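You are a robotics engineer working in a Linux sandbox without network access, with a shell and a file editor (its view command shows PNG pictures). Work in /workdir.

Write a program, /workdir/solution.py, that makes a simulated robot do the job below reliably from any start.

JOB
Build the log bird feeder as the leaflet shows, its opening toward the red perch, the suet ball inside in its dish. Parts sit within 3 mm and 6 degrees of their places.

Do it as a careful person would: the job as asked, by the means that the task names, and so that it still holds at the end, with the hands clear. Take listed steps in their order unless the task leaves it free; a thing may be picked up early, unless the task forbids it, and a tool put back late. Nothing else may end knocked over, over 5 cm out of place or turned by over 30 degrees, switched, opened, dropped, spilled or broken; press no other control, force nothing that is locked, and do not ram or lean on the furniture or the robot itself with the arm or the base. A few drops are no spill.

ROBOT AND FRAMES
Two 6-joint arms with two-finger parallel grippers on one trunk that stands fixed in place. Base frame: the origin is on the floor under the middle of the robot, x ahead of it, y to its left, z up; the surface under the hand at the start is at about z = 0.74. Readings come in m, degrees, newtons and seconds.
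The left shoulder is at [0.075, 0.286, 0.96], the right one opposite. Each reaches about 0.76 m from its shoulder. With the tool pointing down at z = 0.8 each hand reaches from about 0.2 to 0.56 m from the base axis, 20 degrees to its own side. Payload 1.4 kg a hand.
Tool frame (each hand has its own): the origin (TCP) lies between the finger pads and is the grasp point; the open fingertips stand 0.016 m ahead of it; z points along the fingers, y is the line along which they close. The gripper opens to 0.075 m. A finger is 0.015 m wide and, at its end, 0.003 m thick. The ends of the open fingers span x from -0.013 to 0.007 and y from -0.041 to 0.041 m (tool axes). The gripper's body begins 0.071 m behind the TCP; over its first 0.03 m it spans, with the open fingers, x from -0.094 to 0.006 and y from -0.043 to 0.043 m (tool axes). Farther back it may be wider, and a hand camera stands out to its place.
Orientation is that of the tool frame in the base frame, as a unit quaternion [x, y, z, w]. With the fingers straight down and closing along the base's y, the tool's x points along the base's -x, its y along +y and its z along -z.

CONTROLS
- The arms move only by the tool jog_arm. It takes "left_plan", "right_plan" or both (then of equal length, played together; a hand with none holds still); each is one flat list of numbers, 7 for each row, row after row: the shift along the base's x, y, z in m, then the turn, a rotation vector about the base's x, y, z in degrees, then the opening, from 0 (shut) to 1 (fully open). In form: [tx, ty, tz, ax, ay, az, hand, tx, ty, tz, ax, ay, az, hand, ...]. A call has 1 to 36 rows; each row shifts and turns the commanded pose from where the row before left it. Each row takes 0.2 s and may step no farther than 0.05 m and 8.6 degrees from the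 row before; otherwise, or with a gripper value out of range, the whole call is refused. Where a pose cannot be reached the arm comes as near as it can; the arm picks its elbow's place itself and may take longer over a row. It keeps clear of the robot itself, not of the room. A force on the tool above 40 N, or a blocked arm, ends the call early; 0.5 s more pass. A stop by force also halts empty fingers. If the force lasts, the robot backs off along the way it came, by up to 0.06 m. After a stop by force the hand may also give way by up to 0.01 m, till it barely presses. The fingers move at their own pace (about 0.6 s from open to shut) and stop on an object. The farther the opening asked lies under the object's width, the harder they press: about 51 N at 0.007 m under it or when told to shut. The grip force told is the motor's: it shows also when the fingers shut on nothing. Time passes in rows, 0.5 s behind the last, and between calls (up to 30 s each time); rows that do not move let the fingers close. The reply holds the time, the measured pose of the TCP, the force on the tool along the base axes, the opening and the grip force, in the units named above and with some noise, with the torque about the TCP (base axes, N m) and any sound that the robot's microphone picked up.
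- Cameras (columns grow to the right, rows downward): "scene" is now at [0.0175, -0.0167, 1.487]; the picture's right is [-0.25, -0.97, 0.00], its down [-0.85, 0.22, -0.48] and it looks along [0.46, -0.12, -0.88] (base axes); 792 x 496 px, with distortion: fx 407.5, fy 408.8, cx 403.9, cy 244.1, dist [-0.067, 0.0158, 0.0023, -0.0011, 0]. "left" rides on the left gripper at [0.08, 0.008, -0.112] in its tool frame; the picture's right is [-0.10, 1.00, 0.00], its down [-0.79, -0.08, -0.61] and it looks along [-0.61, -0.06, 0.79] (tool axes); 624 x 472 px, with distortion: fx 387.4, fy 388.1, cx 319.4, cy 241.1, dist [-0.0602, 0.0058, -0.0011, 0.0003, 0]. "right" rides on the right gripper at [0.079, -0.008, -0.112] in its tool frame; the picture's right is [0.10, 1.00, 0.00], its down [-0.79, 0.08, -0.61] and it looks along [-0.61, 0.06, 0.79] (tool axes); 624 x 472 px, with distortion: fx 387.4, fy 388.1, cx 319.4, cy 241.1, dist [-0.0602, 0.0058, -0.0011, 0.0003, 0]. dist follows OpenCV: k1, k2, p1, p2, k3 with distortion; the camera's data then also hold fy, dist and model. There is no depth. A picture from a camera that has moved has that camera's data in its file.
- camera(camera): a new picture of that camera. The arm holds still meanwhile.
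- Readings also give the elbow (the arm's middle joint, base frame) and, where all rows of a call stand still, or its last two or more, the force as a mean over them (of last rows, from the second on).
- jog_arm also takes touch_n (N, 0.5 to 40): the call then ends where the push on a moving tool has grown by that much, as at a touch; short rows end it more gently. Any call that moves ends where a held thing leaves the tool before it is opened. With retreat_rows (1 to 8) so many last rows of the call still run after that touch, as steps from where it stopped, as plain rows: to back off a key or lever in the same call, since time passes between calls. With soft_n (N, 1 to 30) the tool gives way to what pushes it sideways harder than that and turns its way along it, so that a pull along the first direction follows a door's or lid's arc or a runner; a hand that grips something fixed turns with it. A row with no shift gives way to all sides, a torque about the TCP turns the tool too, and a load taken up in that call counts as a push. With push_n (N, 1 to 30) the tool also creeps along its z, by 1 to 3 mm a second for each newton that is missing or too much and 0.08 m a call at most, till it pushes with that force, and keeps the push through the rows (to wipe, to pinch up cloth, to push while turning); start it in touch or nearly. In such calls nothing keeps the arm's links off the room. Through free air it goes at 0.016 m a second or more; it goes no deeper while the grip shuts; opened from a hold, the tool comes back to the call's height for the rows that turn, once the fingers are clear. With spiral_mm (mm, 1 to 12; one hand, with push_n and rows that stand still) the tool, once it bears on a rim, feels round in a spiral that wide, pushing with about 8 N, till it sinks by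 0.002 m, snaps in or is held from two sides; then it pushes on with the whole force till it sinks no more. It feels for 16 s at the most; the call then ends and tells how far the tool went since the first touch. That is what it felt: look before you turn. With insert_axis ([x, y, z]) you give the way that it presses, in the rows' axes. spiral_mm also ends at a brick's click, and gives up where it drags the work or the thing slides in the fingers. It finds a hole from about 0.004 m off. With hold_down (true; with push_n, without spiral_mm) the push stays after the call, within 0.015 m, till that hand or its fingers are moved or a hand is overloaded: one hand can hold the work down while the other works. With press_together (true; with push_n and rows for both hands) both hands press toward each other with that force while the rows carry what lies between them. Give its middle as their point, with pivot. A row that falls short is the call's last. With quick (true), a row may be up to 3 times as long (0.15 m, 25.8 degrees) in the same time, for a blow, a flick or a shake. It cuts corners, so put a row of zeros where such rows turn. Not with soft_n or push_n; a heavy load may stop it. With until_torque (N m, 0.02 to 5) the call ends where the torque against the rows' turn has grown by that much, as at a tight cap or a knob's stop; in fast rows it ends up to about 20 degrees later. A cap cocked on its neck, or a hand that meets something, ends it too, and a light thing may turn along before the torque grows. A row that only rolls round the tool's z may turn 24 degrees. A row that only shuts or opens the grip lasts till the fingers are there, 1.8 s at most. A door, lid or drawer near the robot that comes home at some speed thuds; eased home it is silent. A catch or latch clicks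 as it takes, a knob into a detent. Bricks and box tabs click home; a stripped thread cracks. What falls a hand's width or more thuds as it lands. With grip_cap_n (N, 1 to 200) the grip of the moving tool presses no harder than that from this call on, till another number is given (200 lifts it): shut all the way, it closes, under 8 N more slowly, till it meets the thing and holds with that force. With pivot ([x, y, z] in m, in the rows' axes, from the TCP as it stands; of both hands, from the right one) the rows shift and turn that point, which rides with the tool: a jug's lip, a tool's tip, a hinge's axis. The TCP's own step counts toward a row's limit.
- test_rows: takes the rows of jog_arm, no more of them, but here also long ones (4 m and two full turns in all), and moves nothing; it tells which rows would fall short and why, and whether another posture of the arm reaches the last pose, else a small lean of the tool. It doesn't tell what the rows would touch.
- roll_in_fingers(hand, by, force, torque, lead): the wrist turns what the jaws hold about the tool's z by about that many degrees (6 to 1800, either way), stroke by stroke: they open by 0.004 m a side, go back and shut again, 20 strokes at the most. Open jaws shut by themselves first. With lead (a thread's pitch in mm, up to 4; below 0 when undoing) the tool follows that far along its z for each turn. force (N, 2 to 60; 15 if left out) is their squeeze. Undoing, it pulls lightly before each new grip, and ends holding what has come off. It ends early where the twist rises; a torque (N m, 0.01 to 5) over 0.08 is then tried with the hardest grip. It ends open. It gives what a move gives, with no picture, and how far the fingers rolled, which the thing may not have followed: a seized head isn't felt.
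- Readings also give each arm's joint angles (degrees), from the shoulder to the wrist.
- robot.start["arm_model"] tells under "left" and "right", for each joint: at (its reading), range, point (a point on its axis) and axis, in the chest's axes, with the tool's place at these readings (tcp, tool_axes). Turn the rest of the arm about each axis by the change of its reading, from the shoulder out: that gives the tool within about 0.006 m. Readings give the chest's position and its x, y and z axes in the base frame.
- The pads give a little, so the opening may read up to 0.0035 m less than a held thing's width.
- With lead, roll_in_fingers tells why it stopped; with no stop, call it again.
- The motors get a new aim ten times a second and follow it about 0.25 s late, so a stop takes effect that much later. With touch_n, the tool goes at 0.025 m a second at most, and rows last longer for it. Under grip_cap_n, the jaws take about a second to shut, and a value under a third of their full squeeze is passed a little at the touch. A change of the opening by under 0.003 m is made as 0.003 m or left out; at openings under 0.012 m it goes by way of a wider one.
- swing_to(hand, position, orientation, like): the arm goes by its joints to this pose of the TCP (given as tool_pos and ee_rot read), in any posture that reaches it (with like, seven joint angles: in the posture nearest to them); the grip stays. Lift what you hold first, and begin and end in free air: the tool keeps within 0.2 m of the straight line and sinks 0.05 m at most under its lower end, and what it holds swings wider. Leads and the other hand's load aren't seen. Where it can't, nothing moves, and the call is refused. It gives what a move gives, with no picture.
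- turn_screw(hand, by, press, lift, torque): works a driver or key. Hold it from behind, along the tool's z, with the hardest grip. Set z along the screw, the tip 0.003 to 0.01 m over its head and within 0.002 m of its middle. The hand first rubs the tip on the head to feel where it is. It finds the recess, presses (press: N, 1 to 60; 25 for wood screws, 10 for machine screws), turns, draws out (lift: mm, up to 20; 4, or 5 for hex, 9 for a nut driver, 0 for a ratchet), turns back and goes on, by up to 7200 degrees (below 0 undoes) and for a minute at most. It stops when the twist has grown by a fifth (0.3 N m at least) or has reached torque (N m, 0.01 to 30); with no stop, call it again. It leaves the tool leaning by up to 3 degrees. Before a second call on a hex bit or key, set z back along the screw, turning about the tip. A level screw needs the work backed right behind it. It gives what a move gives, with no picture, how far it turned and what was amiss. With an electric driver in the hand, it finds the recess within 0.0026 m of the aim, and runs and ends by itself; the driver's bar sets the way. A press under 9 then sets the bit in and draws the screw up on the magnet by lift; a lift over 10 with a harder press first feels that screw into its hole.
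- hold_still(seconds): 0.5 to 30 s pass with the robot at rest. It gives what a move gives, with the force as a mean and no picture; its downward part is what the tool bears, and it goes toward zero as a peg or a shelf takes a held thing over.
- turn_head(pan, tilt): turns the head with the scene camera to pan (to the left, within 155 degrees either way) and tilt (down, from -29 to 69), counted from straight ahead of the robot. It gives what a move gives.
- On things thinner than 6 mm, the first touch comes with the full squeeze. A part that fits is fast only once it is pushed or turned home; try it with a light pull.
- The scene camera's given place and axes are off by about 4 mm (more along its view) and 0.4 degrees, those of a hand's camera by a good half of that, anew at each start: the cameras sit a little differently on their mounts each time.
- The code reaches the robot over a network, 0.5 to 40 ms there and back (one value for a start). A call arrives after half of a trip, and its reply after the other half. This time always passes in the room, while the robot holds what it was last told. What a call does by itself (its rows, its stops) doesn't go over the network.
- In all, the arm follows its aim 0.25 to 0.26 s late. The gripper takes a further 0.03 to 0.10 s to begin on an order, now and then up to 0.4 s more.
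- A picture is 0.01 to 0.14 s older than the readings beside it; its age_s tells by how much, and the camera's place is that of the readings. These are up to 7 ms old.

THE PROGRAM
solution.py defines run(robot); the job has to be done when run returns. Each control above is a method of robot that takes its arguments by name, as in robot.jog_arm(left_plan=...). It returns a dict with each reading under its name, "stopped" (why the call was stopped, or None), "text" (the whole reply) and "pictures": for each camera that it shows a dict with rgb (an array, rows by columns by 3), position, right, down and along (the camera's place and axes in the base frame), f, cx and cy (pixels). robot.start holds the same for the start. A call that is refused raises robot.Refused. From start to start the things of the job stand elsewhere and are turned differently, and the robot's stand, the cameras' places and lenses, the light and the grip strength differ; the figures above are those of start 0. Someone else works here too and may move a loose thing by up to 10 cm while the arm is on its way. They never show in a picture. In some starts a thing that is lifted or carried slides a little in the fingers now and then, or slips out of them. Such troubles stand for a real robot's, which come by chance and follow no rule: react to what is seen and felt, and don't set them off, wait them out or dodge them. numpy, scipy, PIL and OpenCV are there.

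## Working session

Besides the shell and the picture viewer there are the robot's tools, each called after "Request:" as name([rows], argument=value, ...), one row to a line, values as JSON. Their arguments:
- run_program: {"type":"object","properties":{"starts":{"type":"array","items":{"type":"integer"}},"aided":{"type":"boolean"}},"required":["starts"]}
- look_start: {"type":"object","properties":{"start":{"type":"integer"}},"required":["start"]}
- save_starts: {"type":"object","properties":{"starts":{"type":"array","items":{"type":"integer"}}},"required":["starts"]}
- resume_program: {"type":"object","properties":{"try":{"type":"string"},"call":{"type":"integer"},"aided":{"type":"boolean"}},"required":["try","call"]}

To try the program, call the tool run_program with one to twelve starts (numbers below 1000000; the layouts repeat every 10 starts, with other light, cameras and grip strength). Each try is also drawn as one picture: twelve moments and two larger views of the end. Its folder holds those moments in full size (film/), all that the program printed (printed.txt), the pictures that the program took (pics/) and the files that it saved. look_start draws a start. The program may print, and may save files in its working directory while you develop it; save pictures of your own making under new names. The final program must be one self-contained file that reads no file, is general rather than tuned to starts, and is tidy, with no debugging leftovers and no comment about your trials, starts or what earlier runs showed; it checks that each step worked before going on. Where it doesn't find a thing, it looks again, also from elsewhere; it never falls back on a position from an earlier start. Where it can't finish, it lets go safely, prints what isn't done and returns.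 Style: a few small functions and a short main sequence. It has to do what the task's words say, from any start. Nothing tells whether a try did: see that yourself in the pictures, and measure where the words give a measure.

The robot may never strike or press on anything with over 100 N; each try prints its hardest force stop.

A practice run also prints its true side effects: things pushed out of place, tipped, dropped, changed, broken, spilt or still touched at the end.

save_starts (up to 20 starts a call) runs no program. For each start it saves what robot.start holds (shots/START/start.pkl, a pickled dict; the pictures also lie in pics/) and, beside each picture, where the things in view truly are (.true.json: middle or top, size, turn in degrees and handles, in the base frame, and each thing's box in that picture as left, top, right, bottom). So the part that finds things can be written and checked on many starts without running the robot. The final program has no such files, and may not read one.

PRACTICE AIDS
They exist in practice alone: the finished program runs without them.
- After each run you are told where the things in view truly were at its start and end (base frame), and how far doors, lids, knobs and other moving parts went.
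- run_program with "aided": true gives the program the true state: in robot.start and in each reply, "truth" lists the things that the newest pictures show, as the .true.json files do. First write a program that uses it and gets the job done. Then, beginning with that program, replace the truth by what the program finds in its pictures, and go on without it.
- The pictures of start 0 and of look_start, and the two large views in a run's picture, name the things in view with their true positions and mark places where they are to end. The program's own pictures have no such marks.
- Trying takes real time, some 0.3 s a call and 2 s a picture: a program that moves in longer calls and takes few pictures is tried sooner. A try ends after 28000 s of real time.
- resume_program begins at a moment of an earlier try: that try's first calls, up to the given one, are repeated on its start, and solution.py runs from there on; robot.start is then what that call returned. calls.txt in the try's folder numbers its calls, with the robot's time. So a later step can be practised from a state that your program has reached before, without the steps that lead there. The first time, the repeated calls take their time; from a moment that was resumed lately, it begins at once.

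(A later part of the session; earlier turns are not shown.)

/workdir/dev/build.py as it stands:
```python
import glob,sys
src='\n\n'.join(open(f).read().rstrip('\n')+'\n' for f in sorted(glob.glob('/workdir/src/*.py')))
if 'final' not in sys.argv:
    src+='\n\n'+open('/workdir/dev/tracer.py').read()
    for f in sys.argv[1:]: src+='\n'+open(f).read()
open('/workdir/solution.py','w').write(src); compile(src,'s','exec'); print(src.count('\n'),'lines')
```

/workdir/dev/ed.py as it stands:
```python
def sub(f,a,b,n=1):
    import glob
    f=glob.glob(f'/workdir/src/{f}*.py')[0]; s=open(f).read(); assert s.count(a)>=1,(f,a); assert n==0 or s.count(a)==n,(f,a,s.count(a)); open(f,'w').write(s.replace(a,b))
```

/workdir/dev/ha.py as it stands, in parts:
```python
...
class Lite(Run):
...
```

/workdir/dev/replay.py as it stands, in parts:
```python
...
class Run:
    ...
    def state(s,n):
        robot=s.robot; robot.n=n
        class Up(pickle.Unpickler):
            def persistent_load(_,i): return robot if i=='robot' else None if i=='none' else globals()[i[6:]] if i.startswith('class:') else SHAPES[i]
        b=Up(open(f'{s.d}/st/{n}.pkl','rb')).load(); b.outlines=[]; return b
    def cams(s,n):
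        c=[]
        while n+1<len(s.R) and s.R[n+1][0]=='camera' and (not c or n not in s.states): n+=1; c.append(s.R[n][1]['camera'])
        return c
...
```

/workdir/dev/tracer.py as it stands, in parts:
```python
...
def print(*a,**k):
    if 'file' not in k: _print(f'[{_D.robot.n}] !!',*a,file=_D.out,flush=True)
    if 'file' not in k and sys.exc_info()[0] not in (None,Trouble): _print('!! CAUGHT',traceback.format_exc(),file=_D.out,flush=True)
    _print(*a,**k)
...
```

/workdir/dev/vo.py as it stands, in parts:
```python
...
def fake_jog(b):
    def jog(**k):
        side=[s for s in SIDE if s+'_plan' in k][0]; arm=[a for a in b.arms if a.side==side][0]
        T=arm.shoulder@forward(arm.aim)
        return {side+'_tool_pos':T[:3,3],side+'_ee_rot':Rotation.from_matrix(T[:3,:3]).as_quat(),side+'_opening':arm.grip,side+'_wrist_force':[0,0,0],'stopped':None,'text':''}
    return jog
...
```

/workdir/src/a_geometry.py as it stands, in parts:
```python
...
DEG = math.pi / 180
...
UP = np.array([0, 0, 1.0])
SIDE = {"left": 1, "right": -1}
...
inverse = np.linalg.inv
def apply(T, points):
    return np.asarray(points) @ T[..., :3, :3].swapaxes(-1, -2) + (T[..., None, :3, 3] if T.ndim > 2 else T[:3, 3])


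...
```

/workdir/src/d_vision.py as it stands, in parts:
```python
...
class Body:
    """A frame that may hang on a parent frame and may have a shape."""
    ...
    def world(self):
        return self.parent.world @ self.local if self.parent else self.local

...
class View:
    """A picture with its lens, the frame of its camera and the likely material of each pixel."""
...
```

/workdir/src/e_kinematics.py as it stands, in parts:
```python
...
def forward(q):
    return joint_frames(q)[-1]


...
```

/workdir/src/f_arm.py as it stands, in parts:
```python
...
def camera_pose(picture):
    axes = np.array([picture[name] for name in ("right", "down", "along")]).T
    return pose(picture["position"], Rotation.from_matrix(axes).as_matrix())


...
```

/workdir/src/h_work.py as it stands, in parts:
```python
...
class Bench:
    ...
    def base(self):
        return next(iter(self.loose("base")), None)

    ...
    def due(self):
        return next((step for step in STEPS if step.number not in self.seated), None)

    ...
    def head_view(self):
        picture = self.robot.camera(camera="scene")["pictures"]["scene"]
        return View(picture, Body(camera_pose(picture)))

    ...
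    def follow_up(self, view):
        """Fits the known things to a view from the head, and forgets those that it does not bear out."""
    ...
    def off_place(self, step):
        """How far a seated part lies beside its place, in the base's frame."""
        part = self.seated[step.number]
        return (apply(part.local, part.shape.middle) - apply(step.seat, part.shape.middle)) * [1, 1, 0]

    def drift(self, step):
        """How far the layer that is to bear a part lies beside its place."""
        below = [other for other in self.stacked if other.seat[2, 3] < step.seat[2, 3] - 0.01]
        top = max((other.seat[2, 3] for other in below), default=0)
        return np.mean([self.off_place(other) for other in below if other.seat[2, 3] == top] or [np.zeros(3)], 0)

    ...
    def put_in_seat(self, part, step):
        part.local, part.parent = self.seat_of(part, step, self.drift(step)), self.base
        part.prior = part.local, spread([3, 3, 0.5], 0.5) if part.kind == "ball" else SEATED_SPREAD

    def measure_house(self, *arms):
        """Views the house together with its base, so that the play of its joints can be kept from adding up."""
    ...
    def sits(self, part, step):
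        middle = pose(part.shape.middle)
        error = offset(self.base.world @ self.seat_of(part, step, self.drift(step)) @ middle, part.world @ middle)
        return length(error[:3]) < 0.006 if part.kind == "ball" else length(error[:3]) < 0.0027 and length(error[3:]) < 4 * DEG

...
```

```bash
cd /workdir/dev; export OMP_NUM_THREADS=1; python - <<'E'
from ed import sub
sub('h',"@ inverse(bench.base.world) @ target\n\n    def hand_at","@ planned\n\n    def hand_at")
sub('h','''    on_pegs = part.kind in ("roof", "turret")
''','''    planned, on_pegs = inverse(bench.base.world) @ target, part.kind in ("roof", "turret")
''')
E
python build.py; cat > a_.py <<'E'
from ha import *
R=Run('28_5002'); Lr=Lite('28_5002')
def fake_jog(b):
    def jog(**k):
        side=[s for s in SIDE if s+'_plan' in k][0]; arm=[a for a in b.arms if a.side==side][0]
        T=arm.shoulder@forward(arm.aim)
        return {side+'_tool_pos':T[:3,3],side+'_ee_rot':Rotation.from_matrix(T[:3,:3]).as_quat(),side+'_opening':arm.grip,side+'_wrist_force':[0,0,0],'stopped':None,'text':''}
    return jog
for k in (3,8,16):
    n=Lr.c['check'][k][0]; b=R.state(n); print(b.base.prior, b.drift(b.due)*1e3); arms=[[a for a in b.arms if a.side==s][0] for s in R.cams(n)]
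    p=[t for t in b.things if t.parent is b.base and t not in b.seated.values()][0]; b.put_in_seat(p,b.due); print(b.sits(p,b.due)); b.seated[b.due.number]=p
    w=b.watch; b.watch=lambda *a:None; b.measure_house(*arms); print([(b.off_place(s)[:2]*1e3).round(1).tolist() for s in b.stacked])
    R.robot.jog_arm=fake_jog(b)
    for a in arms: w(a,apply(b.base.world,.05*UP),-60*SIDE[a.side],.3); print(a.side,a.hand.world[:3,3].round(3),(a.q/DEG).round())
# follow_up on 5003 after the ridge failure
R=Run('28_5003'); b=R.state(572); p=R.R[572][2]['pictures']['scene']; b.follow_up(View(p,Body(camera_pose(p)))); print(sorted(b.seated))
E
python a_.py; rm -rf ../bak/src029; cp -r ../src ../bak/src029
```

```text
2057 lines
None [0. 0. 0.]
True
[[0.0, 0.5], [-0.5, 0.7]]
left [0.43 0.1  0.9 ] [-27.  21.  98.  36. -12. -33.]
right [ 0.45 -0.12  0.9 ] [23. 28. 88. 45. 18. 45.]
None [-0.51  0.5   0.  ]
True
[[-0.4, 0.8], [-0.4, 0.6], [-0.7, 1.1], [-0.4, 1.1], [-0.7, -0.2], [-0.2, 1.5], [-1.3, 0.2]]
right [ 0.43 -0.11  0.9 ] [26. 22. 96. 38. 12. 30.]
left [0.45 0.11 0.9 ] [-23.  27.  89.  44. -17. -48.]
None [-0.22  0.44  0.  ]
True
[[-0.0, 0.1], [-0.1, 0.1], [-0.3, 0.8], [0.0, 0.0], [-0.0, 0.5], [0.0, 0.0], [-0.2, 0.0], [-0.9, 0.5], [-0.4, 0.1], [-0.4, 1.9], [-0.2, 0.9], [-0.5, 0.9], [0.8, 1.5], [-0.7, 0.5], [-0.5, 1.5]]
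left [0.42 0.11 0.91] [-25.  19.  98.  39. -13. -34.]
right [ 0.42 -0.12  0.91] [25. 19. 97. 41. 13. 31.]
[0, 1, 2, 3, 4, 5, 6, 7, 8, 9, 10, 11, 12]
```

```bash
cd /workdir/dev; export OMP_NUM_THREADS=1; python - <<'E'
from ed import sub
sub('h',"-60 * SIDE[arm.side], 0.3)","-60 * SIDE[arm.side], 0.36)")
E
python build.py; rm -rf ../bak/src029; cp -r ../src ../bak/src029
```

```text
2057 lines
```

Request:
run_program(starts=[6000,6001,6002,6003,6004,6005,6006,6007,6008,6009,6012,6013])

```text
start 6000: the program ran to its end; ended at 1494 s after 757 calls; force stops 0; side effects: none; picture: runs/029_start6000/film.png
truly, at the start (base frame, m): pale cross log middle [0.647, -0.247, 0.756], turned -61.0 degrees; pale cross log middle [0.335, -0.08, 0.756], turned 2.0 degrees; pale cross log middle [0.389, 0.029, 0.756], turned -17.0 degrees; pale cross log middle [0.503, 0.221, 0.756], turned 2.0 degrees; long log middle [0.504, -0.393, 0.756], turned 11.0 degrees; long log middle [0.246, -0.298, 0.756], turned -100.0 degrees; long log middle [0.384, -0.454, 0.756], turned -6.0 degrees; corner stub middle [0.496, -0.58, 0.756], turned 37.0 degrees; corner stub middle [0.41, -0.555, 0.756], turned 118.0 degrees; pale gable middle [0.571, 0.071, 0.764], turned -81.0 degrees; pale gable middle [0.675, 0.045, 0.764], turned -91.0 degrees; dark ridge beam middle [0.525, -0.502, 0.762], turned 0.0 degrees; shingle roof panel middle [0.352, 0.196, 0.75], turned -78.0 degrees; shingle roof panel middle [0.554, -0.671, 0.75], turned -178.0 degrees; red bell turret middle [0.724, -0.537, 0.773], turned 122.0 degrees; green feed dish middle [0.65, -0.097, 0.75], turned -168.0 degrees
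truly, at the end (base frame, m): pale cross log middle [0.505, -0.266, 0.825], turned 0.0 degrees; pale cross log middle [0.504, -0.136, 0.789], turned 0.0 degrees; pale cross log middle [0.505, -0.136, 0.825], turned 0.0 degrees; pale cross log middle [0.504, -0.265, 0.789], turned 180.0 degrees; long log middle [0.549, -0.201, 0.807], turned 90.0 degrees; long log middle [0.46, -0.201, 0.843], turned 90.0 degrees; long log middle [0.55, -0.201, 0.843], turned 90.0 degrees; corner stub middle [0.46, -0.266, 0.807], turned 90.0 degrees; corner stub middle [0.459, -0.136, 0.807], turned 90.0 degrees; pale gable middle [0.505, -0.135, 0.869], turned 0.0 degrees; pale gable middle [0.506, -0.266, 0.869], turned 0.0 degrees; dark ridge beam middle [0.506, -0.2, 0.9], turned 91.0 degrees; shingle roof panel middle [0.56, -0.2, 0.882], turned 90.0 degrees; shingle roof panel middle [0.451, -0.201, 0.882], turned -90.0 degrees; red bell turret middle [0.506, -0.2, 0.941], turned -90.0 degrees
Trouble: the ball has slipped out of the fingers

start 6001: the program ran to its end; ended at 1675 s after 840 calls; force stops 0; side effects: none; picture: runs/029_start6001/film.png
truly, at the start (base frame, m): pale cross log middle [0.47, -0.042, 0.756], turned -6.0 degrees; pale cross log middle [0.467, 0.004, 0.756], turned 0.0 degrees; pale cross log middle [0.341, 0.066, 0.756], turned -17.0 degrees; pale cross log middle [0.494, 0.082, 0.756], turned -32.0 degrees; long log middle [0.486, -0.356, 0.756], turned 1.0 degrees; long log middle [0.497, -0.395, 0.756], turned 2.0 degrees; long log middle [0.439, -0.437, 0.756], turned 179.0 degrees; corner stub middle [0.399, -0.546, 0.756], turned -52.0 degrees; corner stub middle [0.662, -0.576, 0.756], turned 163.0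 degrees; pale gable middle [0.616, 0.089, 0.764], turned -93.0 degrees; pale gable middle [0.752, 0.127, 0.764], turned -6.0 degrees; dark ridge beam middle [0.453, -0.48, 0.762], turned 3.0 degrees; shingle roof panel middle [0.548, 0.268, 0.75], turned 153.0 degrees; shingle roof panel middle [0.572, -0.682, 0.75], turned -165.0 degrees; red bell turret middle [0.649, -0.329, 0.773], turned -79.0 degrees; green feed dish middle [0.655, -0.034, 0.75], turned -78.0 degrees
truly, at the end (base frame, m): pale cross log middle [0.506, -0.265, 0.789], turned 0.0 degrees; pale cross log middle [0.506, -0.264, 0.825], turned 0.0 degrees; pale cross log middle [0.506, -0.135, 0.789], turned 0.0 degrees; pale cross log middle [0.507, -0.134, 0.825], turned 0.0 degrees; long log middle [0.461, -0.198, 0.843], turned -90.0 degrees; long log middle [0.551, -0.199, 0.843], turned 90.0 degrees; long log middle [0.551, -0.2, 0.807], turned -90.0 degrees; corner stub middle [0.461, -0.134, 0.807], turned 90.0 degrees; corner stub middle [0.46, -0.264, 0.807], turned -90.0 degrees; pale gable middle [0.506, -0.264, 0.869], turned 179.0 degrees; pale gable middle [0.506, -0.134, 0.869], turned -1.0 degrees; dark ridge beam middle [0.507, -0.198, 0.9], turned -90.0 degrees; shingle roof panel middle [0.561, -0.2, 0.882], turned 90.0 degrees; shingle roof panel middle [0.451, -0.197, 0.882], turned -90.0 degrees; red bell turret middle [0.507, -0.199, 0.941], turned -89.0 degrees
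Trouble: the long is not where it was
Trouble: the long has slipped out of the fingers
Trouble: the gable does not sit right
Trouble: the gable does not sit right
Trouble: the gable does not sit right

start 6002: the program ran to its end; ended at 1378 s after 726 calls; force stops 0; side effects: none; picture: runs/029_start6002/film.png
truly, at the start (base frame, m): pale cross log middle [0.362, -0.057, 0.756], turned -109.0 degrees; pale cross log middle [0.453, 0.165, 0.756], turned 8.0 degrees; pale cross log middle [0.402, 0.547, 0.756], turned -14.0 degrees; pale cross log middle [0.267, 0.232, 0.756], turned 133.0 degrees; long log middle [0.537, -0.147, 0.756], turned 1.0 degrees; long log middle [0.525, -0.186, 0.756], turned -2.0 degrees; long log middle [0.466, -0.54, 0.756], turned -171.0 degrees; corner stub middle [0.247, -0.251, 0.756], turned 153.0 degrees; corner stub middle [0.263, -0.1, 0.756], turned 90.0 degrees; pale gable middle [0.588, 0.303, 0.764], turned -96.0 degrees; pale gable middle [0.501, 0.307, 0.764], turned 124.0 degrees; dark ridge beam middle [0.543, -0.247, 0.762], turned 6.0 degrees; shingle roof panel middle [0.513, 0.434, 0.75], turned 0.0 degrees; shingle roof panel middle [0.464, -0.428, 0.75], turned -173.0 degrees; red bell turret middle [0.708, -0.267, 0.773], turned -37.0 degrees; green feed dish middle [0.622, 0.167, 0.75], turned 100.0 degrees
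truly, at the end (base frame, m): pale cross log middle [0.506, 0.065, 0.789], turned 0.0 degrees; pale cross log middle [0.506, -0.065, 0.789], turned 0.0 degrees; pale cross log middle [0.507, 0.066, 0.825], turned 0.0 degrees; pale cross log middle [0.505, -0.064, 0.825], turned -1.0 degrees; long log middle [0.462, 0.002, 0.843], turned 89.0 degrees; long log middle [0.552, 0.001, 0.843], turned 89.0 degrees; long log middle [0.551, 0.0, 0.807], turned -90.0 degrees; corner stub middle [0.461, 0.066, 0.807], turned 90.0 degrees; pale gable middle [0.507, -0.063, 0.869], turned 179.0 degrees; pale gable middle [0.508, 0.067, 0.869], turned 179.0 degrees; dark ridge beam middle [0.507, 0.001, 0.9], turned 89.0 degrees; shingle roof panel middle [0.562, 0.0, 0.882], turned 89.0 degrees; shingle roof panel middle [0.452, 0.002, 0.882], turned -91.0 degrees; red bell turret middle [0.507, 0.001, 0.941], turned 179.0 degrees
Trouble: the ball has slipped out of the fingers

start 6003: the program ran to its end; ended at 1350 s after 707 calls; force stops 0; side effects: none; picture: runs/029_start6003/film.png
truly, at the start (base frame, m): pale cross log middle [0.315, -0.173, 0.756], turned -144.0 degrees; pale cross log middle [0.503, -0.04, 0.756], turned -6.0 degrees; pale cross log middle [0.45, 0.055, 0.756], turned -14.0 degrees; pale cross log middle [0.465, 0.105, 0.756], turned 0.0 degrees; long log middle [0.317, -0.46, 0.756], turned 6.0 degrees; long log middle [0.514, -0.382, 0.756], turned 12.0 degrees; long log middle [0.691, -0.562, 0.756], turned 108.0 degrees; corner stub middle [0.404, -0.54, 0.756], turned -8.0 degrees; corner stub middle [0.541, -0.607, 0.756], turned -142.0 degrees; pale gable middle [0.601, 0.304, 0.764], turned 0.0 degrees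; pale gable middle [0.637, 0.043, 0.764], turned 153.0 degrees; dark ridge beam middle [0.515, -0.5, 0.762], turned 0.0 degrees; shingle roof panel middle [0.502, 0.2, 0.75], turned 11.0 degrees; shingle roof panel middle [0.382, -0.668, 0.75], turned 149.0 degrees; red bell turret middle [0.309, -0.336, 0.773], turned 141.0 degrees; green feed dish middle [0.642, -0.221, 0.75], turned 154.0 degrees
truly, at the end (base frame, m): pale cross log middle [0.504, -0.136, 0.789], turned 180.0 degrees; pale cross log middle [0.505, -0.136, 0.825], turned 0.0 degrees; pale cross log middle [0.506, -0.265, 0.789], turned 0.0 degrees; pale cross log middle [0.505, -0.266, 0.825], turned 0.0 degrees; long log middle [0.55, -0.201, 0.843], turned -90.0 degrees; long log middle [0.55, -0.201, 0.807], turned 90.0 degrees; long log middle [0.46, -0.201, 0.843], turned -90.0 degrees; corner stub middle [0.459, -0.135, 0.807], turned 90.0 degrees; pale gable middle [0.504, -0.136, 0.869], turned 0.0 degrees; pale gable middle [0.506, -0.266, 0.869], turned 0.0 degrees; dark ridge beam middle [0.504, -0.201, 0.9], turned 91.0 degrees; shingle roof panel middle [0.56, -0.2, 0.882], turned 91.0 degrees; shingle roof panel middle [0.45, -0.201, 0.882], turned -89.0 degrees; red bell turret middle [0.504, -0.201, 0.941], turned 91.0 degrees
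Trouble: the right hand does not come to its place

start 6004: the program ran to its end; ended at 1651 s after 867 calls; force stops 0; side effects: none; picture: runs/029_start6004/film.png
truly, at the start (base frame, m): pale cross log middle [0.436, -0.011, 0.756], turned 26.0 degrees; pale cross log middle [0.405, 0.115, 0.756], turned 4.0 degrees; pale cross log middle [0.44, 0.064, 0.756], turned 1.0 degrees; pale cross log middle [0.707, 0.138, 0.756], turned -6.0 degrees; long log middle [0.521, -0.351, 0.756], turned 11.0 degrees; long log middle [0.5, -0.407, 0.756], turned 0.0 degrees; long log middle [0.476, -0.452, 0.756], turned -6.0 degrees; corner stub middle [0.46, -0.518, 0.756], turned 97.0 degrees; corner stub middle [0.54, -0.559, 0.756], turned 167.0 degrees; pale gable middle [0.598, -0.001, 0.764], turned -115.0 degrees; pale gable middle [0.549, 0.328, 0.764], turned 21.0 degrees; dark ridge beam middle [0.718, -0.449, 0.762], turned 6.0 degrees; shingle roof panel middle [0.52, 0.235, 0.75], turned 0.0 degrees; shingle roof panel middle [0.606, -0.66, 0.75], turned -170.0 degrees; red bell turret middle [0.632, -0.171, 0.773], turned -116.0 degrees; green feed dish middle [0.368, -0.139, 0.75], turned 14.0 degrees
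truly, at the end (base frame, m): pale cross log middle [0.506, -0.134, 0.789], turned 0.0 degrees; pale cross log middle [0.507, -0.133, 0.825], turned 0.0 degrees; pale cross log middle [0.506, -0.264, 0.789], turned 0.0 degrees; pale cross log middle [0.507, -0.263, 0.825], turned 180.0 degrees; long log middle [0.553, -0.197, 0.843], turned 90.0 degrees; long log middle [0.463, -0.197, 0.843], turned -90.0 degrees; long log middle [0.551, -0.199, 0.807], turned -90.0 degrees; corner stub middle [0.461, -0.134, 0.807], turned 90.0 degrees; pale gable middle [0.508, -0.132, 0.869], turned 180.0 degrees; pale gable middle [0.508, -0.262, 0.869], turned 0.0 degrees; dark ridge beam middle [0.509, -0.196, 0.9], turned 90.0 degrees; shingle roof panel middle [0.563, -0.196, 0.882], turned 90.0 degrees; shingle roof panel middle [0.454, -0.197, 0.882], turned -91.0 degrees; red bell turret middle [0.509, -0.197, 0.941], turned 90.0 degrees
Trouble: the stub does not sit right
Trouble: the long is not where it was
Trouble: the roof does not go into its seat

start 6005: the program ran to its end; ended at 1482 s after 768 calls; force stops 0; side effects: none; picture: runs/029_start6005/film.png
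truly, at the start (base frame, m): pale cross log middle [0.477, -0.091, 0.756], turned 7.0 degrees; pale cross log middle [0.429, -0.012, 0.756], turned -2.0 degrees; pale cross log middle [0.487, 0.107, 0.756], turned -178.0 degrees; pale cross log middle [0.445, 0.052, 0.756], turned 11.0 degrees; long log middle [0.463, -0.396, 0.756], turned -2.0 degrees; long log middle [0.506, -0.44, 0.756], turned -2.0 degrees; long log middle [0.541, -0.49, 0.756], turned 0.0 degrees; corner stub middle [0.664, -0.687, 0.756], turned 47.0 degrees; corner stub middle [0.657, -0.329, 0.756], turned 44.0 degrees; pale gable middle [0.577, -0.004, 0.764], turned -92.0 degrees; pale gable middle [0.676, -0.037, 0.764], turned 85.0 degrees; dark ridge beam middle [0.474, -0.549, 0.762], turned 2.0 degrees; shingle roof panel middle [0.535, 0.231, 0.75], turned -20.0 degrees; shingle roof panel middle [0.421, -0.706, 0.75], turned -51.0 degrees; red bell turret middle [0.608, -0.618, 0.773], turned -34.0 degrees; green feed dish middle [0.351, -0.21, 0.75], turned 88.0 degrees
truly, at the end (base frame, m): pale cross log middle [0.507, -0.315, 0.825], turned 0.0 degrees; pale cross log middle [0.507, -0.184, 0.825], turned 0.0 degrees; pale cross log middle [0.506, -0.315, 0.789], turned 180.0 degrees; pale cross log middle [0.506, -0.185, 0.789], turned 0.0 degrees; long log middle [0.551, -0.25, 0.807], turned 90.0 degrees; long log middle [0.553, -0.249, 0.843], turned -90.0 degrees; long log middle [0.463, -0.249, 0.843], turned 90.0 degrees; corner stub middle [0.461, -0.315, 0.807], turned 90.0 degrees; corner stub middle [0.461, -0.185, 0.807], turned 90.0 degrees; pale gable middle [0.508, -0.184, 0.869], turned 180.0 degrees; pale gable middle [0.508, -0.314, 0.869], turned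 0.0 degrees; dark ridge beam middle [0.509, -0.249, 0.9], turned -90.0 degrees; shingle roof panel middle [0.563, -0.25, 0.882], turned 90.0 degrees; shingle roof panel middle [0.454, -0.248, 0.882], turned -90.0 degrees; red bell turret middle [0.509, -0.249, 0.941], turned 0.0 degrees
Trouble: the roof does not go into its seat

start 6006: the program ran to its end; ended at 1285 s after 638 calls; force stops 0; side effects: none; picture: runs/029_start6006/film.png
truly, at the start (base frame, m): pale cross log middle [0.398, -0.106, 0.756], turned 176.0 degrees; pale cross log middle [0.429, -0.059, 0.756], turned -7.0 degrees; pale cross log middle [0.256, -0.023, 0.756], turned -2.0 degrees; pale cross log middle [0.464, 0.014, 0.756], turned -159.0 degrees; long log middle [0.314, -0.576, 0.756], turned 100.0 degrees; long log middle [0.475, -0.462, 0.756], turned -2.0 degrees; long log middle [0.5, -0.5, 0.756], turned -1.0 degrees; corner stub middle [0.519, -0.579, 0.756], turned 19.0 degrees; corner stub middle [0.652, -0.433, 0.756], turned -58.0 degrees; pale gable middle [0.588, -0.011, 0.764], turned -91.0 degrees; pale gable middle [0.753, 0.006, 0.764], turned 1.0 degrees; dark ridge beam middle [0.522, -0.534, 0.762], turned 0.0 degrees; shingle roof panel middle [0.444, 0.222, 0.75], turned 147.0 degrees; shingle roof panel middle [0.545, -0.694, 0.75], turned -173.0 degrees; red bell turret middle [0.659, -0.495, 0.773], turned 74.0 degrees; green feed dish middle [0.649, -0.145, 0.75], turned -15.0 degrees
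truly, at the end (base frame, m): pale cross log middle [0.505, -0.185, 0.789], turned 180.0 degrees; pale cross log middle [0.505, -0.185, 0.825], turned 0.0 degrees; pale cross log middle [0.505, -0.316, 0.825], turned 0.0 degrees; pale cross log middle [0.505, -0.316, 0.789], turned 180.0 degrees; long log middle [0.55, -0.25, 0.807], turned -90.0 degrees; long log middle [0.55, -0.25, 0.843], turned -90.0 degrees; long log middle [0.46, -0.25, 0.843], turned 90.0 degrees; corner stub middle [0.46, -0.185, 0.807], turned 90.0 degrees; pale gable middle [0.504, -0.185, 0.869], turned 0.0 degrees; pale gable middle [0.504, -0.315, 0.869], turned 0.0 degrees; dark ridge beam middle [0.504, -0.25, 0.9], turned 90.0 degrees; shingle roof panel middle [0.559, -0.251, 0.882], turned 90.0 degrees; shingle roof panel middle [0.449, -0.25, 0.882], turned -90.0 degrees; red bell turret middle [0.505, -0.25, 0.941], turned 90.0 degrees

start 6007: the program ran to its end; ended at 1310 s after 675 calls; force stops 0; side effects: none; picture: runs/029_start6007/film.png
truly, at the start (base frame, m): pale cross log middle [0.464, -0.038, 0.756], turned 176.0 degrees; pale cross log middle [0.453, 0.005, 0.756], turned 4.0 degrees; pale cross log middle [0.376, 0.06, 0.756], turned -10.0 degrees; pale cross log middle [0.521, 0.115, 0.756], turned -2.0 degrees; long log middle [0.509, -0.355, 0.756], turned 178.0 degrees; long log middle [0.298, -0.435, 0.756], turned -108.0 degrees; long log middle [0.442, -0.431, 0.756], turned -24.0 degrees; corner stub middle [0.593, -0.44, 0.756], turned -176.0 degrees; corner stub middle [0.412, -0.584, 0.756], turned -164.0 degrees; pale gable middle [0.773, 0.122, 0.764], turned 121.0 degrees; pale gable middle [0.663, 0.114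, 0.764], turned -75.0 degrees; dark ridge beam middle [0.517, -0.509, 0.762], turned 4.0 degrees; shingle roof panel middle [0.481, 0.258, 0.75], turned 22.0 degrees; shingle roof panel middle [0.564, -0.693, 0.75], turned 161.0 degrees; red bell turret middle [0.656, -0.191, 0.773], turned 168.0 degrees; green feed dish middle [0.66, -0.03, 0.75], turned 108.0 degrees
truly, at the end (base frame, m): pale cross log middle [0.505, -0.135, 0.825], turned 180.0 degrees; pale cross log middle [0.504, -0.265, 0.789], turned 0.0 degrees; pale cross log middle [0.504, -0.265, 0.825], turned 0.0 degrees; pale cross log middle [0.505, -0.135, 0.789], turned 0.0 degrees; long log middle [0.46, -0.2, 0.843], turned 90.0 degrees; long log middle [0.55, -0.2, 0.807], turned -91.0 degrees; long log middle [0.55, -0.2, 0.843], turned -90.0 degrees; corner stub middle [0.46, -0.135, 0.807], turned -89.0 degrees; pale gable middle [0.506, -0.265, 0.869], turned 0.0 degrees; pale gable middle [0.504, -0.135, 0.869], turned 0.0 degrees; dark ridge beam middle [0.505, -0.2, 0.9], turned 91.0 degrees; shingle roof panel middle [0.56, -0.2, 0.882], turned 91.0 degrees; shingle roof panel middle [0.45, -0.2, 0.882], turned -89.0 degrees; red bell turret middle [0.505, -0.199, 0.941], turned -180.0 degrees
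Trouble: the dish is not where it was

start 6008: the program ran to its end; ended at 1333 s after 696 calls; force stops 0; side effects: none; picture: runs/029_start6008/film.png
truly, at the start (base frame, m): pale cross log middle [0.393, 0.007, 0.756], turned 0.0 degrees; pale cross log middle [0.465, 0.055, 0.756], turned -2.0 degrees; pale cross log middle [0.454, 0.107, 0.756], turned 6.0 degrees; pale cross log middle [0.408, 0.175, 0.756], turned -9.0 degrees; long log middle [0.655, -0.263, 0.756], turned 79.0 degrees; long log middle [0.465, -0.322, 0.756], turned -14.0 degrees; long log middle [0.53, -0.388, 0.756], turned -6.0 degrees; corner stub middle [0.45, -0.534, 0.756], turned -136.0 degrees; corner stub middle [0.328, -0.336, 0.756], turned 92.0 degrees; pale gable middle [0.594, 0.14, 0.764], turned -97.0 degrees; pale gable middle [0.739, 0.219, 0.764], turned -91.0 degrees; dark ridge beam middle [0.536, -0.445, 0.762], turned -2.0 degrees; shingle roof panel middle [0.47, 0.321, 0.75], turned 8.0 degrees; red bell turret middle [0.527, -0.504, 0.773], turned -43.0 degrees; green feed dish middle [0.609, 0.016, 0.75], turned 72.0 degrees; suet ball middle [0.65, -0.114, 0.76], turned -173.0 degrees
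truly, at the end (base frame, m): pale cross log middle [0.505, -0.216, 0.789], turned 0.0 degrees; pale cross log middle [0.504, -0.086, 0.789], turned 0.0 degrees; pale cross log middle [0.506, -0.085, 0.825], turned 0.0 degrees; pale cross log middle [0.506, -0.215, 0.825], turned 0.0 degrees; long log middle [0.461, -0.15, 0.843], turned -90.0 degrees; long log middle [0.55, -0.151, 0.807], turned 90.0 degrees; long log middle [0.551, -0.15, 0.843], turned 90.0 degrees; corner stub middle [0.46, -0.085, 0.807], turned -90.0 degrees; corner stub middle [0.46, -0.215, 0.807], turned 90.0 degrees; pale gable middle [0.506, -0.085, 0.869], turned 0.0 degrees; pale gable middle [0.507, -0.215, 0.869], turned 0.0 degrees; dark ridge beam middle [0.507, -0.15, 0.9], turned 91.0 degrees; shingle roof panel middle [0.562, -0.15, 0.882], turned 90.0 degrees; shingle roof panel middle [0.452, -0.15, 0.882], turned -90.0 degrees; red bell turret middle [0.507, -0.15, 0.941], turned 0.0 degrees
Trouble: the cross has slipped out of the fingers
Trouble: the roof has slipped out of the fingers

start 6009: the program ran to its end; ended at 1410 s after 751 calls; force stops 0; side effects: none; picture: runs/029_start6009/film.png
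truly, at the start (base frame, m): pale cross log middle [0.43, 0.004, 0.756], turned 1.0 degrees; pale cross log middle [0.351, -0.097, 0.756], turned -66.0 degrees; pale cross log middle [0.445, 0.11, 0.756], turned -3.0 degrees; pale cross log middle [0.404, 0.165, 0.756], turned -9.0 degrees; long log middle [0.438, -0.307, 0.756], turned -2.0 degrees; long log middle [0.41, -0.523, 0.756], turned -126.0 degrees; long log middle [0.542, -0.398, 0.756], turned -10.0 degrees; corner stub middle [0.559, -0.503, 0.756], turned -176.0 degrees; corner stub middle [0.658, -0.264, 0.756], turned 57.0 degrees; pale gable middle [0.471, 0.045, 0.764], turned 177.0 degrees; pale gable middle [0.632, 0.151, 0.764], turned 2.0 degrees; dark ridge beam middle [0.519, -0.346, 0.762], turned -2.0 degrees; shingle roof panel middle [0.496, 0.32, 0.75], turned -39.0 degrees; shingle roof panel middle [0.735, -0.604, 0.75], turned -144.0 degrees; red bell turret middle [0.635, -0.115, 0.773], turned -99.0 degrees; green feed dish middle [0.658, 0.013, 0.75], turned -102.0 degrees
truly, at the end (base frame, m): pale cross log middle [0.506, -0.085, 0.825], turned 1.0 degrees; pale cross log middle [0.505, -0.216, 0.789], turned 180.0 degrees; pale cross log middle [0.506, -0.085, 0.789], turned 0.0 degrees; long log middle [0.46, -0.15, 0.843], turned 90.0 degrees; long log middle [0.551, -0.15, 0.807], turned -90.0 degrees; long log middle [0.55, -0.15, 0.843], turned 90.0 degrees; corner stub middle [0.46, -0.085, 0.807], turned -89.0 degrees; pale gable middle [0.505, -0.085, 0.869], turned 180.0 degrees; pale gable middle [0.505, -0.215, 0.869], turned 180.0 degrees; dark ridge beam middle [0.505, -0.15, 0.9], turned -90.0 degrees; shingle roof panel middle [0.56, -0.15, 0.882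], turned 90.0 degrees; shingle roof panel middle [0.45, -0.149, 0.882], turned -90.0 degrees; red bell turret middle [0.505, -0.15, 0.941], turned -91.0 degrees
Trouble: the cross has slipped out of the fingers

start 6012: the program ran to its end; ended at 1256 s after 662 calls; force stops 0; side effects: none; picture: runs/029_start6012/film.png
truly, at the start (base frame, m): pale cross log middle [0.362, -0.057, 0.756], turned -109.0 degrees; pale cross log middle [0.453, 0.165, 0.756], turned 8.0 degrees; pale cross log middle [0.402, 0.547, 0.756], turned -14.0 degrees; pale cross log middle [0.267, 0.232, 0.756], turned 133.0 degrees; long log middle [0.537, -0.147, 0.756], turned 1.0 degrees; long log middle [0.525, -0.186, 0.756], turned -2.0 degrees; long log middle [0.466, -0.54, 0.756], turned -171.0 degrees; corner stub middle [0.247, -0.251, 0.756], turned 153.0 degrees; corner stub middle [0.263, -0.1, 0.756], turned 90.0 degrees; pale gable middle [0.588, 0.303, 0.764], turned -96.0 degrees; pale gable middle [0.501, 0.307, 0.764], turned 124.0 degrees; dark ridge beam middle [0.543, -0.247, 0.762], turned 6.0 degrees; shingle roof panel middle [0.513, 0.434, 0.75], turned 0.0 degrees; shingle roof panel middle [0.464, -0.428, 0.75], turned -173.0 degrees; red bell turret middle [0.708, -0.267, 0.773], turned -37.0 degrees; green feed dish middle [0.622, 0.167, 0.75], turned 100.0 degrees
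truly, at the end (base frame, m): pale cross log middle [0.506, 0.066, 0.789], turned 0.0 degrees; pale cross log middle [0.507, 0.066, 0.825], turned 0.0 degrees; pale cross log middle [0.506, -0.065, 0.789], turned 0.0 degrees; pale cross log middle [0.507, -0.064, 0.825], turned -1.0 degrees; long log middle [0.462, 0.002, 0.843], turned 90.0 degrees; long log middle [0.552, 0.001, 0.843], turned 90.0 degrees; long log middle [0.551, 0.0, 0.807], turned -90.0 degrees; corner stub middle [0.461, -0.064, 0.807], turned 90.0 degrees; corner stub middle [0.461, 0.066, 0.807], turned 90.0 degrees; pale gable middle [0.507, -0.064, 0.869], turned 179.0 degrees; pale gable middle [0.508, 0.066, 0.869], turned 179.0 degrees; dark ridge beam middle [0.508, 0.0, 0.9], turned 89.0 degrees; shingle roof panel middle [0.562, 0.0, 0.882], turned 90.0 degrees; shingle roof panel middle [0.453, 0.001, 0.882], turned -90.0 degrees; red bell turret middle [0.508, 0.001, 0.941], turned 179.0 degrees
Trouble: the right arm cannot get there

start 6013: the program ran to its end; ended at 1211 s after 633 calls; force stops 0; side effects: none; picture: runs/029_start6013/film.png
truly, at the start (base frame, m): pale cross log middle [0.315, -0.173, 0.756], turned -144.0 degrees; pale cross log middle [0.503, -0.04, 0.756], turned -6.0 degrees; pale cross log middle [0.45, 0.055, 0.756], turned -14.0 degrees; pale cross log middle [0.465, 0.105, 0.756], turned 0.0 degrees; long log middle [0.317, -0.46, 0.756], turned 6.0 degrees; long log middle [0.514, -0.382, 0.756], turned 12.0 degrees; long log middle [0.691, -0.562, 0.756], turned 108.0 degrees; corner stub middle [0.404, -0.54, 0.756], turned -8.0 degrees; corner stub middle [0.541, -0.607, 0.756], turned -142.0 degrees; pale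 gable middle [0.601, 0.304, 0.764], turned 0.0 degrees; pale gable middle [0.637, 0.043, 0.764], turned 153.0 degrees; dark ridge beam middle [0.515, -0.5, 0.762], turned 0.0 degrees; shingle roof panel middle [0.502, 0.2, 0.75], turned 11.0 degrees; shingle roof panel middle [0.382, -0.668, 0.75], turned 149.0 degrees; red bell turret middle [0.309, -0.336, 0.773], turned 141.0 degrees; green feed dish middle [0.642, -0.221, 0.75], turned 154.0 degrees
truly, at the end (base frame, m): pale cross log middle [0.504, -0.135, 0.825], turned 180.0 degrees; pale cross log middle [0.504, -0.265, 0.825], turned 0.0 degrees; pale cross log middle [0.504, -0.265, 0.789], turned 0.0 degrees; pale cross log middle [0.504, -0.136, 0.789], turned 0.0 degrees; long log middle [0.55, -0.2, 0.843], turned -90.0 degrees; long log middle [0.549, -0.2, 0.807], turned 90.0 degrees; long log middle [0.459, -0.201, 0.843], turned -90.0 degrees; corner stub middle [0.459, -0.136, 0.807], turned 90.0 degrees; pale gable middle [0.505, -0.135, 0.869], turned 0.0 degrees; pale gable middle [0.505, -0.266, 0.869], turned 0.0 degrees; dark ridge beam middle [0.505, -0.2, 0.9], turned 90.0 degrees; shingle roof panel middle [0.56, -0.2, 0.882], turned 90.0 degrees; shingle roof panel middle [0.45, -0.201, 0.882], turned -90.0 degrees; red bell turret middle [0.505, -0.2, 0.941], turned 90.0 degrees
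```

```bash
cd /workdir; for s in 6004 6005 6012; do echo == $s; grep HOUSE runs/029_start$s/out.txt | cut -c1-330; done
```

```text
== 6004
[166 481s] HOUSE c2(-0.7 0.5)
[199 597s] HOUSE c2(-0.7 0.5) c3(0.5 0.7)
[234 725s] HOUSE c2(-0.7 0.5) c3(0.4 0.7) l4(0.3 -0.2)
[266 825s] HOUSE c2(-0.6 0.5) c3(0.3 0.6) l4(0.3 -0.2) s5(-0.1 0.2)
[345 1107s] HOUSE c2(-0.6 0.3) c3(0.4 -0.1) l4(0.3 -0.3) s5(-0.0 0.0) s6(0.9 -0.8)
[378 1198s] HOUSE c2(-0.5 0.3) c3(0.4 -0.1) l4(0.3 -0.3) s5(0.0 -0.3) s6(0.8 -0.7) c7(-0.1 -0.8)
[431 1373s] HOUSE c2(-0.5 0.3) c3(0.5 -0.5) l4(0.3 -0.2) s5(-0.1 -0.3) s6(0.4 -0.8) c7(-0.1 -0.8) c8(0.7 0.1)
[474 1541s] HOUSE c2(-0.6 0.5) c3(0.5 -0.5) l4(0.4 -0.1) s5(-0.0 -0.2) s6(0.7 -0.6) c7(-0.0 -0.7) c8(0.7 -0.2) l9(0.4 -1.3)
[509 1669s] HOUSE c2(-0.5 0.6) c3(0.4 -0.4) l4(0.4 -0.1) s5(0.1 -0.1) s6(0.7 -0.5) c7(-0.0 -0.4) c8(0.7 -0.2) l9(0.4 -1.2) l10(0.4 -0.2)
[541 1792s] HOUSE c2(-0.4 0.5) c3(0.5 -0.3) l4(0.2 -0.1) s5(0.3 -0.3) s6(0.9 -0.3) c7(0.2 -0.5) c8(0.8 -0.2) l9(0.3 -1.1) l10(0.3 -0.1) g11(-0.3 -0.9)
[591 2004s] HOUSE c2(-0.3 0.5) c3(0.4 -0.4) l4(0.1 0.1) s5(0.4 -0.1) s6(0.6 -0.5) c7(0.3 -0.3) c8(0.8 -0.4) l9(0.4 -0.7) l10(0.4 -0.1) g11(-0.3 -0.6) g12(0.7 -0.2)
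[640 2199s] HOUSE c2(-0.4 0.4) c3(0.6 -0.4) l4(0.1 -0.0) s5(0.4 -0.5) s6(0.8 -0.6) c7(0.3 -0.5) c8(1.1 -0.4) l9(0.3 -1.0) l10(0.6 -0.4) g11(0.2 -1.1) g12(0.7 -0.0) r13(0.2 -0.7)
[692 2395s] HOUSE c2(-0.3 0.6) c3(0.5 -0.4) l4(0.2 0.1) s5(0.5 -0.2) s6(1.0 -0.5) c7(0.5 -0.2) c8(1.1 -0.0) l9(0.1 -0.6) l10(0.3 -0.2) g11(-0.0 -0.9) g12(0.1 0.3) r13(-0.2 -0.6) r14(0.2 0.7)
[829 2879s] HOUSE c2(0.5 0.3) c3(0.4 -0.1) l4(0.9 0.5) s5(1.3 0.7) s6(1.0 0.6) c7(1.9 1.4) c8(0.9 0.3) l9(2.1 1.5) l10(2.4 1.7) g11(3.2 1.8) g12(2.5 2.1) r13(3.1 2.1) r14(3.2 2.7) r15(3.5 2.6)
[864 2954s] HOUSE c2(0.6 0.5) c3(0.5 0.2) l4(1.2 1.0) s5(1.3 1.0) s6(1.3 1.1) c7(2.3 1.5) c8(0.9 0.9) l9(2.6 2.4) l10(2.6 2.3) g11(3.6 2.5) g12(3.0 3.1) r13(3.8 2.7) r14(3.6 3.3) r15(3.7 3.2) t16(3.7 3.0)
== 6005
[139 426s] HOUSE c2(0.8 0.5)
[172 560s] HOUSE c2(0.8 0.4) c3(-0.0 -0.7)
[201 689s] HOUSE c2(0.4 0.2) c3(-0.1 -0.6) l4(-0.0 -0.7)
[230 787s] HOUSE c2(0.4 0.3) c3(-0.1 -0.6) l4(-0.0 -0.5) s5(-0.3 0.3)
[264 911s] HOUSE c2(0.3 0.4) c3(-0.1 -0.6) l4(0.0 -0.4) s5(-0.3 0.3) s6(-0.3 -1.0)
[296 1037s] HOUSE c2(0.5 0.2) c3(-0.2 -0.8) l4(0.2 -0.8) s5(-0.1 0.2) s6(0.0 -0.5) c7(0.4 -0.6)
[328 1149s] HOUSE c2(0.5 0.0) c3(0.0 -0.8) l4(0.0 -0.7) s5(-0.1 -0.0) s6(-0.2 -0.5) c7(0.3 -0.7) c8(-0.1 -0.9)
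[363 1287s] HOUSE c2(0.5 -0.1) c3(-0.0 -0.9) l4(0.2 -0.8) s5(-0.1 -0.2) s6(-0.2 -0.6) c7(0.4 -0.8) c8(0.0 -1.2) l9(0.5 -1.9)
[395 1428s] HOUSE c2(0.5 -0.1) c3(-0.1 -0.8) l4(0.2 -0.7) s5(0.1 -0.3) s6(0.3 -0.2) c7(0.3 -0.9) c8(-0.1 -1.2) l9(0.4 -1.8) l10(-0.1 -0.4)
[431 1572s] HOUSE c2(0.6 -0.0) c3(0.1 -0.8) l4(-0.1 -0.8) s5(0.1 -0.2) s6(0.5 -0.1) c7(0.5 -0.8) c8(-0.1 -1.2) l9(-0.0 -1.5) l10(-0.0 -0.5) g11(0.7 -0.4)
[480 1763s] HOUSE c2(0.7 -0.0) c3(0.1 -0.8) l4(-0.2 -0.6) s5(0.1 -0.3) s6(0.4 -0.1) c7(0.7 -0.7) c8(0.2 -1.2) l9(-0.2 -1.2) l10(0.1 -0.5) g11(0.9 -0.4) g12(0.8 -1.1)
[509 1881s] HOUSE c2(0.5 0.1) c3(0.2 -0.7) l4(-0.2 -0.5) s5(0.0 -0.3) s6(0.6 0.0) c7(0.6 -0.6) c8(0.4 -1.2) l9(-0.2 -1.4) l10(0.2 -0.4) g11(0.5 -0.5) g12(1.0 -1.1) r13(0.7 -0.8)
[563 2138s] HOUSE c2(0.5 0.1) c3(0.1 -0.6) l4(-0.1 -0.5) s5(0.1 -0.4) s6(0.4 0.2) c7(-0.3 -0.8) c8(0.1 -1.1) l9(-1.1 -1.1) l10(-0.8 -0.5) g11(-1.3 -1.0) g12(-0.7 -0.9) r13(-1.0 -0.8) r14(-1.0 -1.6)
[711 2713s] HOUSE c2(0.6 0.1) c3(0.5 -0.7) l4(1.2 -0.3) s5(1.5 -0.2) s6(1.0 -0.4) c7(2.0 -0.0) c8(-0.3 -0.6) l9(2.5 -0.1) l10(2.5 0.4) g11(3.0 0.1) g12(2.9 0.9) r13(3.2 -0.2) r14(3.7 -0.1) r15(2.5 1.1)
[765 2826s] HOUSE c2(0.8 0.2) c3(0.8 -0.5) l4(1.3 0.0) s5(1.7 -0.1) s6(-0.9 -3.0) c7(2.0 0.3) c8(-0.2 -0.2) l9(2.7 0.4) l10(2.9 0.6) g11(3.5 0.5) g12(3.5 1.6) r13(3.8 0.1) r14(4.5 0.4) r15(3.1 1.3) t16(4.0 0.1)
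== 6012
[121 354s] HOUSE c2(0.6 0.3)
[158 479s] HOUSE c2(0.6 0.3) c3(0.8 -0.4)
[192 607s] HOUSE c2(0.6 0.1) c3(0.7 -0.4) l4(1.2 -0.2)
[228 736s] HOUSE c2(0.5 0.3) c3(0.8 -0.4) l4(1.4 0.0) s5(1.0 0.9)
[260 834s] HOUSE c2(0.6 0.3) c3(0.6 -0.3) l4(1.2 -0.1) s5(1.0 1.1) s6(0.7 -0.3)
[292 939s] HOUSE c2(0.6 0.4) c3(0.6 -0.4) l4(1.3 -0.2) s5(0.8 1.3) s6(0.7 -0.5) c7(0.8 0.3)
[324 1049s] HOUSE c2(0.7 0.3) c3(0.7 -0.4) l4(1.2 -0.5) s5(0.8 1.3) s6(0.8 -0.5) c7(0.8 0.1) c8(0.8 -0.3)
[362 1207s] HOUSE c2(0.7 0.1) c3(0.6 -0.7) l4(1.7 -0.6) s5(1.0 1.1) s6(1.3 -0.6) c7(0.9 -0.0) c8(2.1 -0.5) l9(1.2 -0.3)
[397 1367s] HOUSE c2(0.8 0.2) c3(0.7 -0.4) l4(1.7 -0.4) s5(0.9 1.4) s6(1.8 -0.6) c7(1.2 0.2) c8(2.0 -0.1) l9(1.5 -0.2) l10(1.4 0.4)
[431 1511s] HOUSE c2(0.7 0.4) c3(0.9 -0.3) l4(1.3 -0.2) s5(0.8 1.9) s6(1.7 -1.0) c7(1.2 0.4) c8(2.2 -0.0) l9(1.2 0.1) l10(1.4 0.6) g11(0.8 0.3)
[462 1638s] HOUSE c2(0.8 0.2) c3(0.8 -0.5) l4(1.1 -0.4) s5(0.9 1.1) s6(1.6 -0.9) c7(1.2 0.1) c8(2.2 -0.3) l9(0.9 -0.2) l10(1.2 0.4) g11(0.8 -0.1) g12(2.2 0.5)
[507 1825s] HOUSE c2(0.9 0.3) c3(0.7 -0.5) l4(1.2 -0.5) s5(1.4 1.3) s6(1.7 -0.7) c7(1.6 0.2) c8(2.1 -0.3) l9(1.7 -0.3) l10(2.0 0.3) g11(2.8 -0.0) g12(3.0 0.6) r13(2.2 0.9)
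[564 2181s] HOUSE c2(0.9 0.3) c3(0.7 0.2) l4(1.5 0.1) s5(1.8 0.8) s6(1.5 1.0) c7(2.3 1.2) c8(2.0 1.4) l9(2.1 1.1) l10(2.3 2.4) g11(3.6 0.9) g12(2.5 2.3) r13(2.8 1.3) r14(3.0 0.4)
[599 2330s] HOUSE c2(0.7 0.6) c3(0.6 0.3) l4(1.4 0.4) s5(1.5 1.1) s6(1.0 1.2) c7(2.8 1.1) c8(1.8 1.7) l9(2.1 1.2) l10(2.2 2.3) g11(2.9 1.1) g12(2.4 2.7) r13(2.4 1.5) r14(3.2 0.8) r15(2.9 1.0)
[659 2517s] HOUSE c2(0.7 0.7) c3(0.7 0.4) l4(1.3 0.5) s5(1.3 1.0) s6(-0.9 -1.4) c7(2.0 1.3) c8(0.7 1.6) l9(2.1 1.1) l10(2.4 1.9) g11(3.2 0.7) g12(2.6 1.9) r13(2.3 1.7) r14(3.2 0.4) r15(2.4 0.8) t16(3.0 0.8)
```

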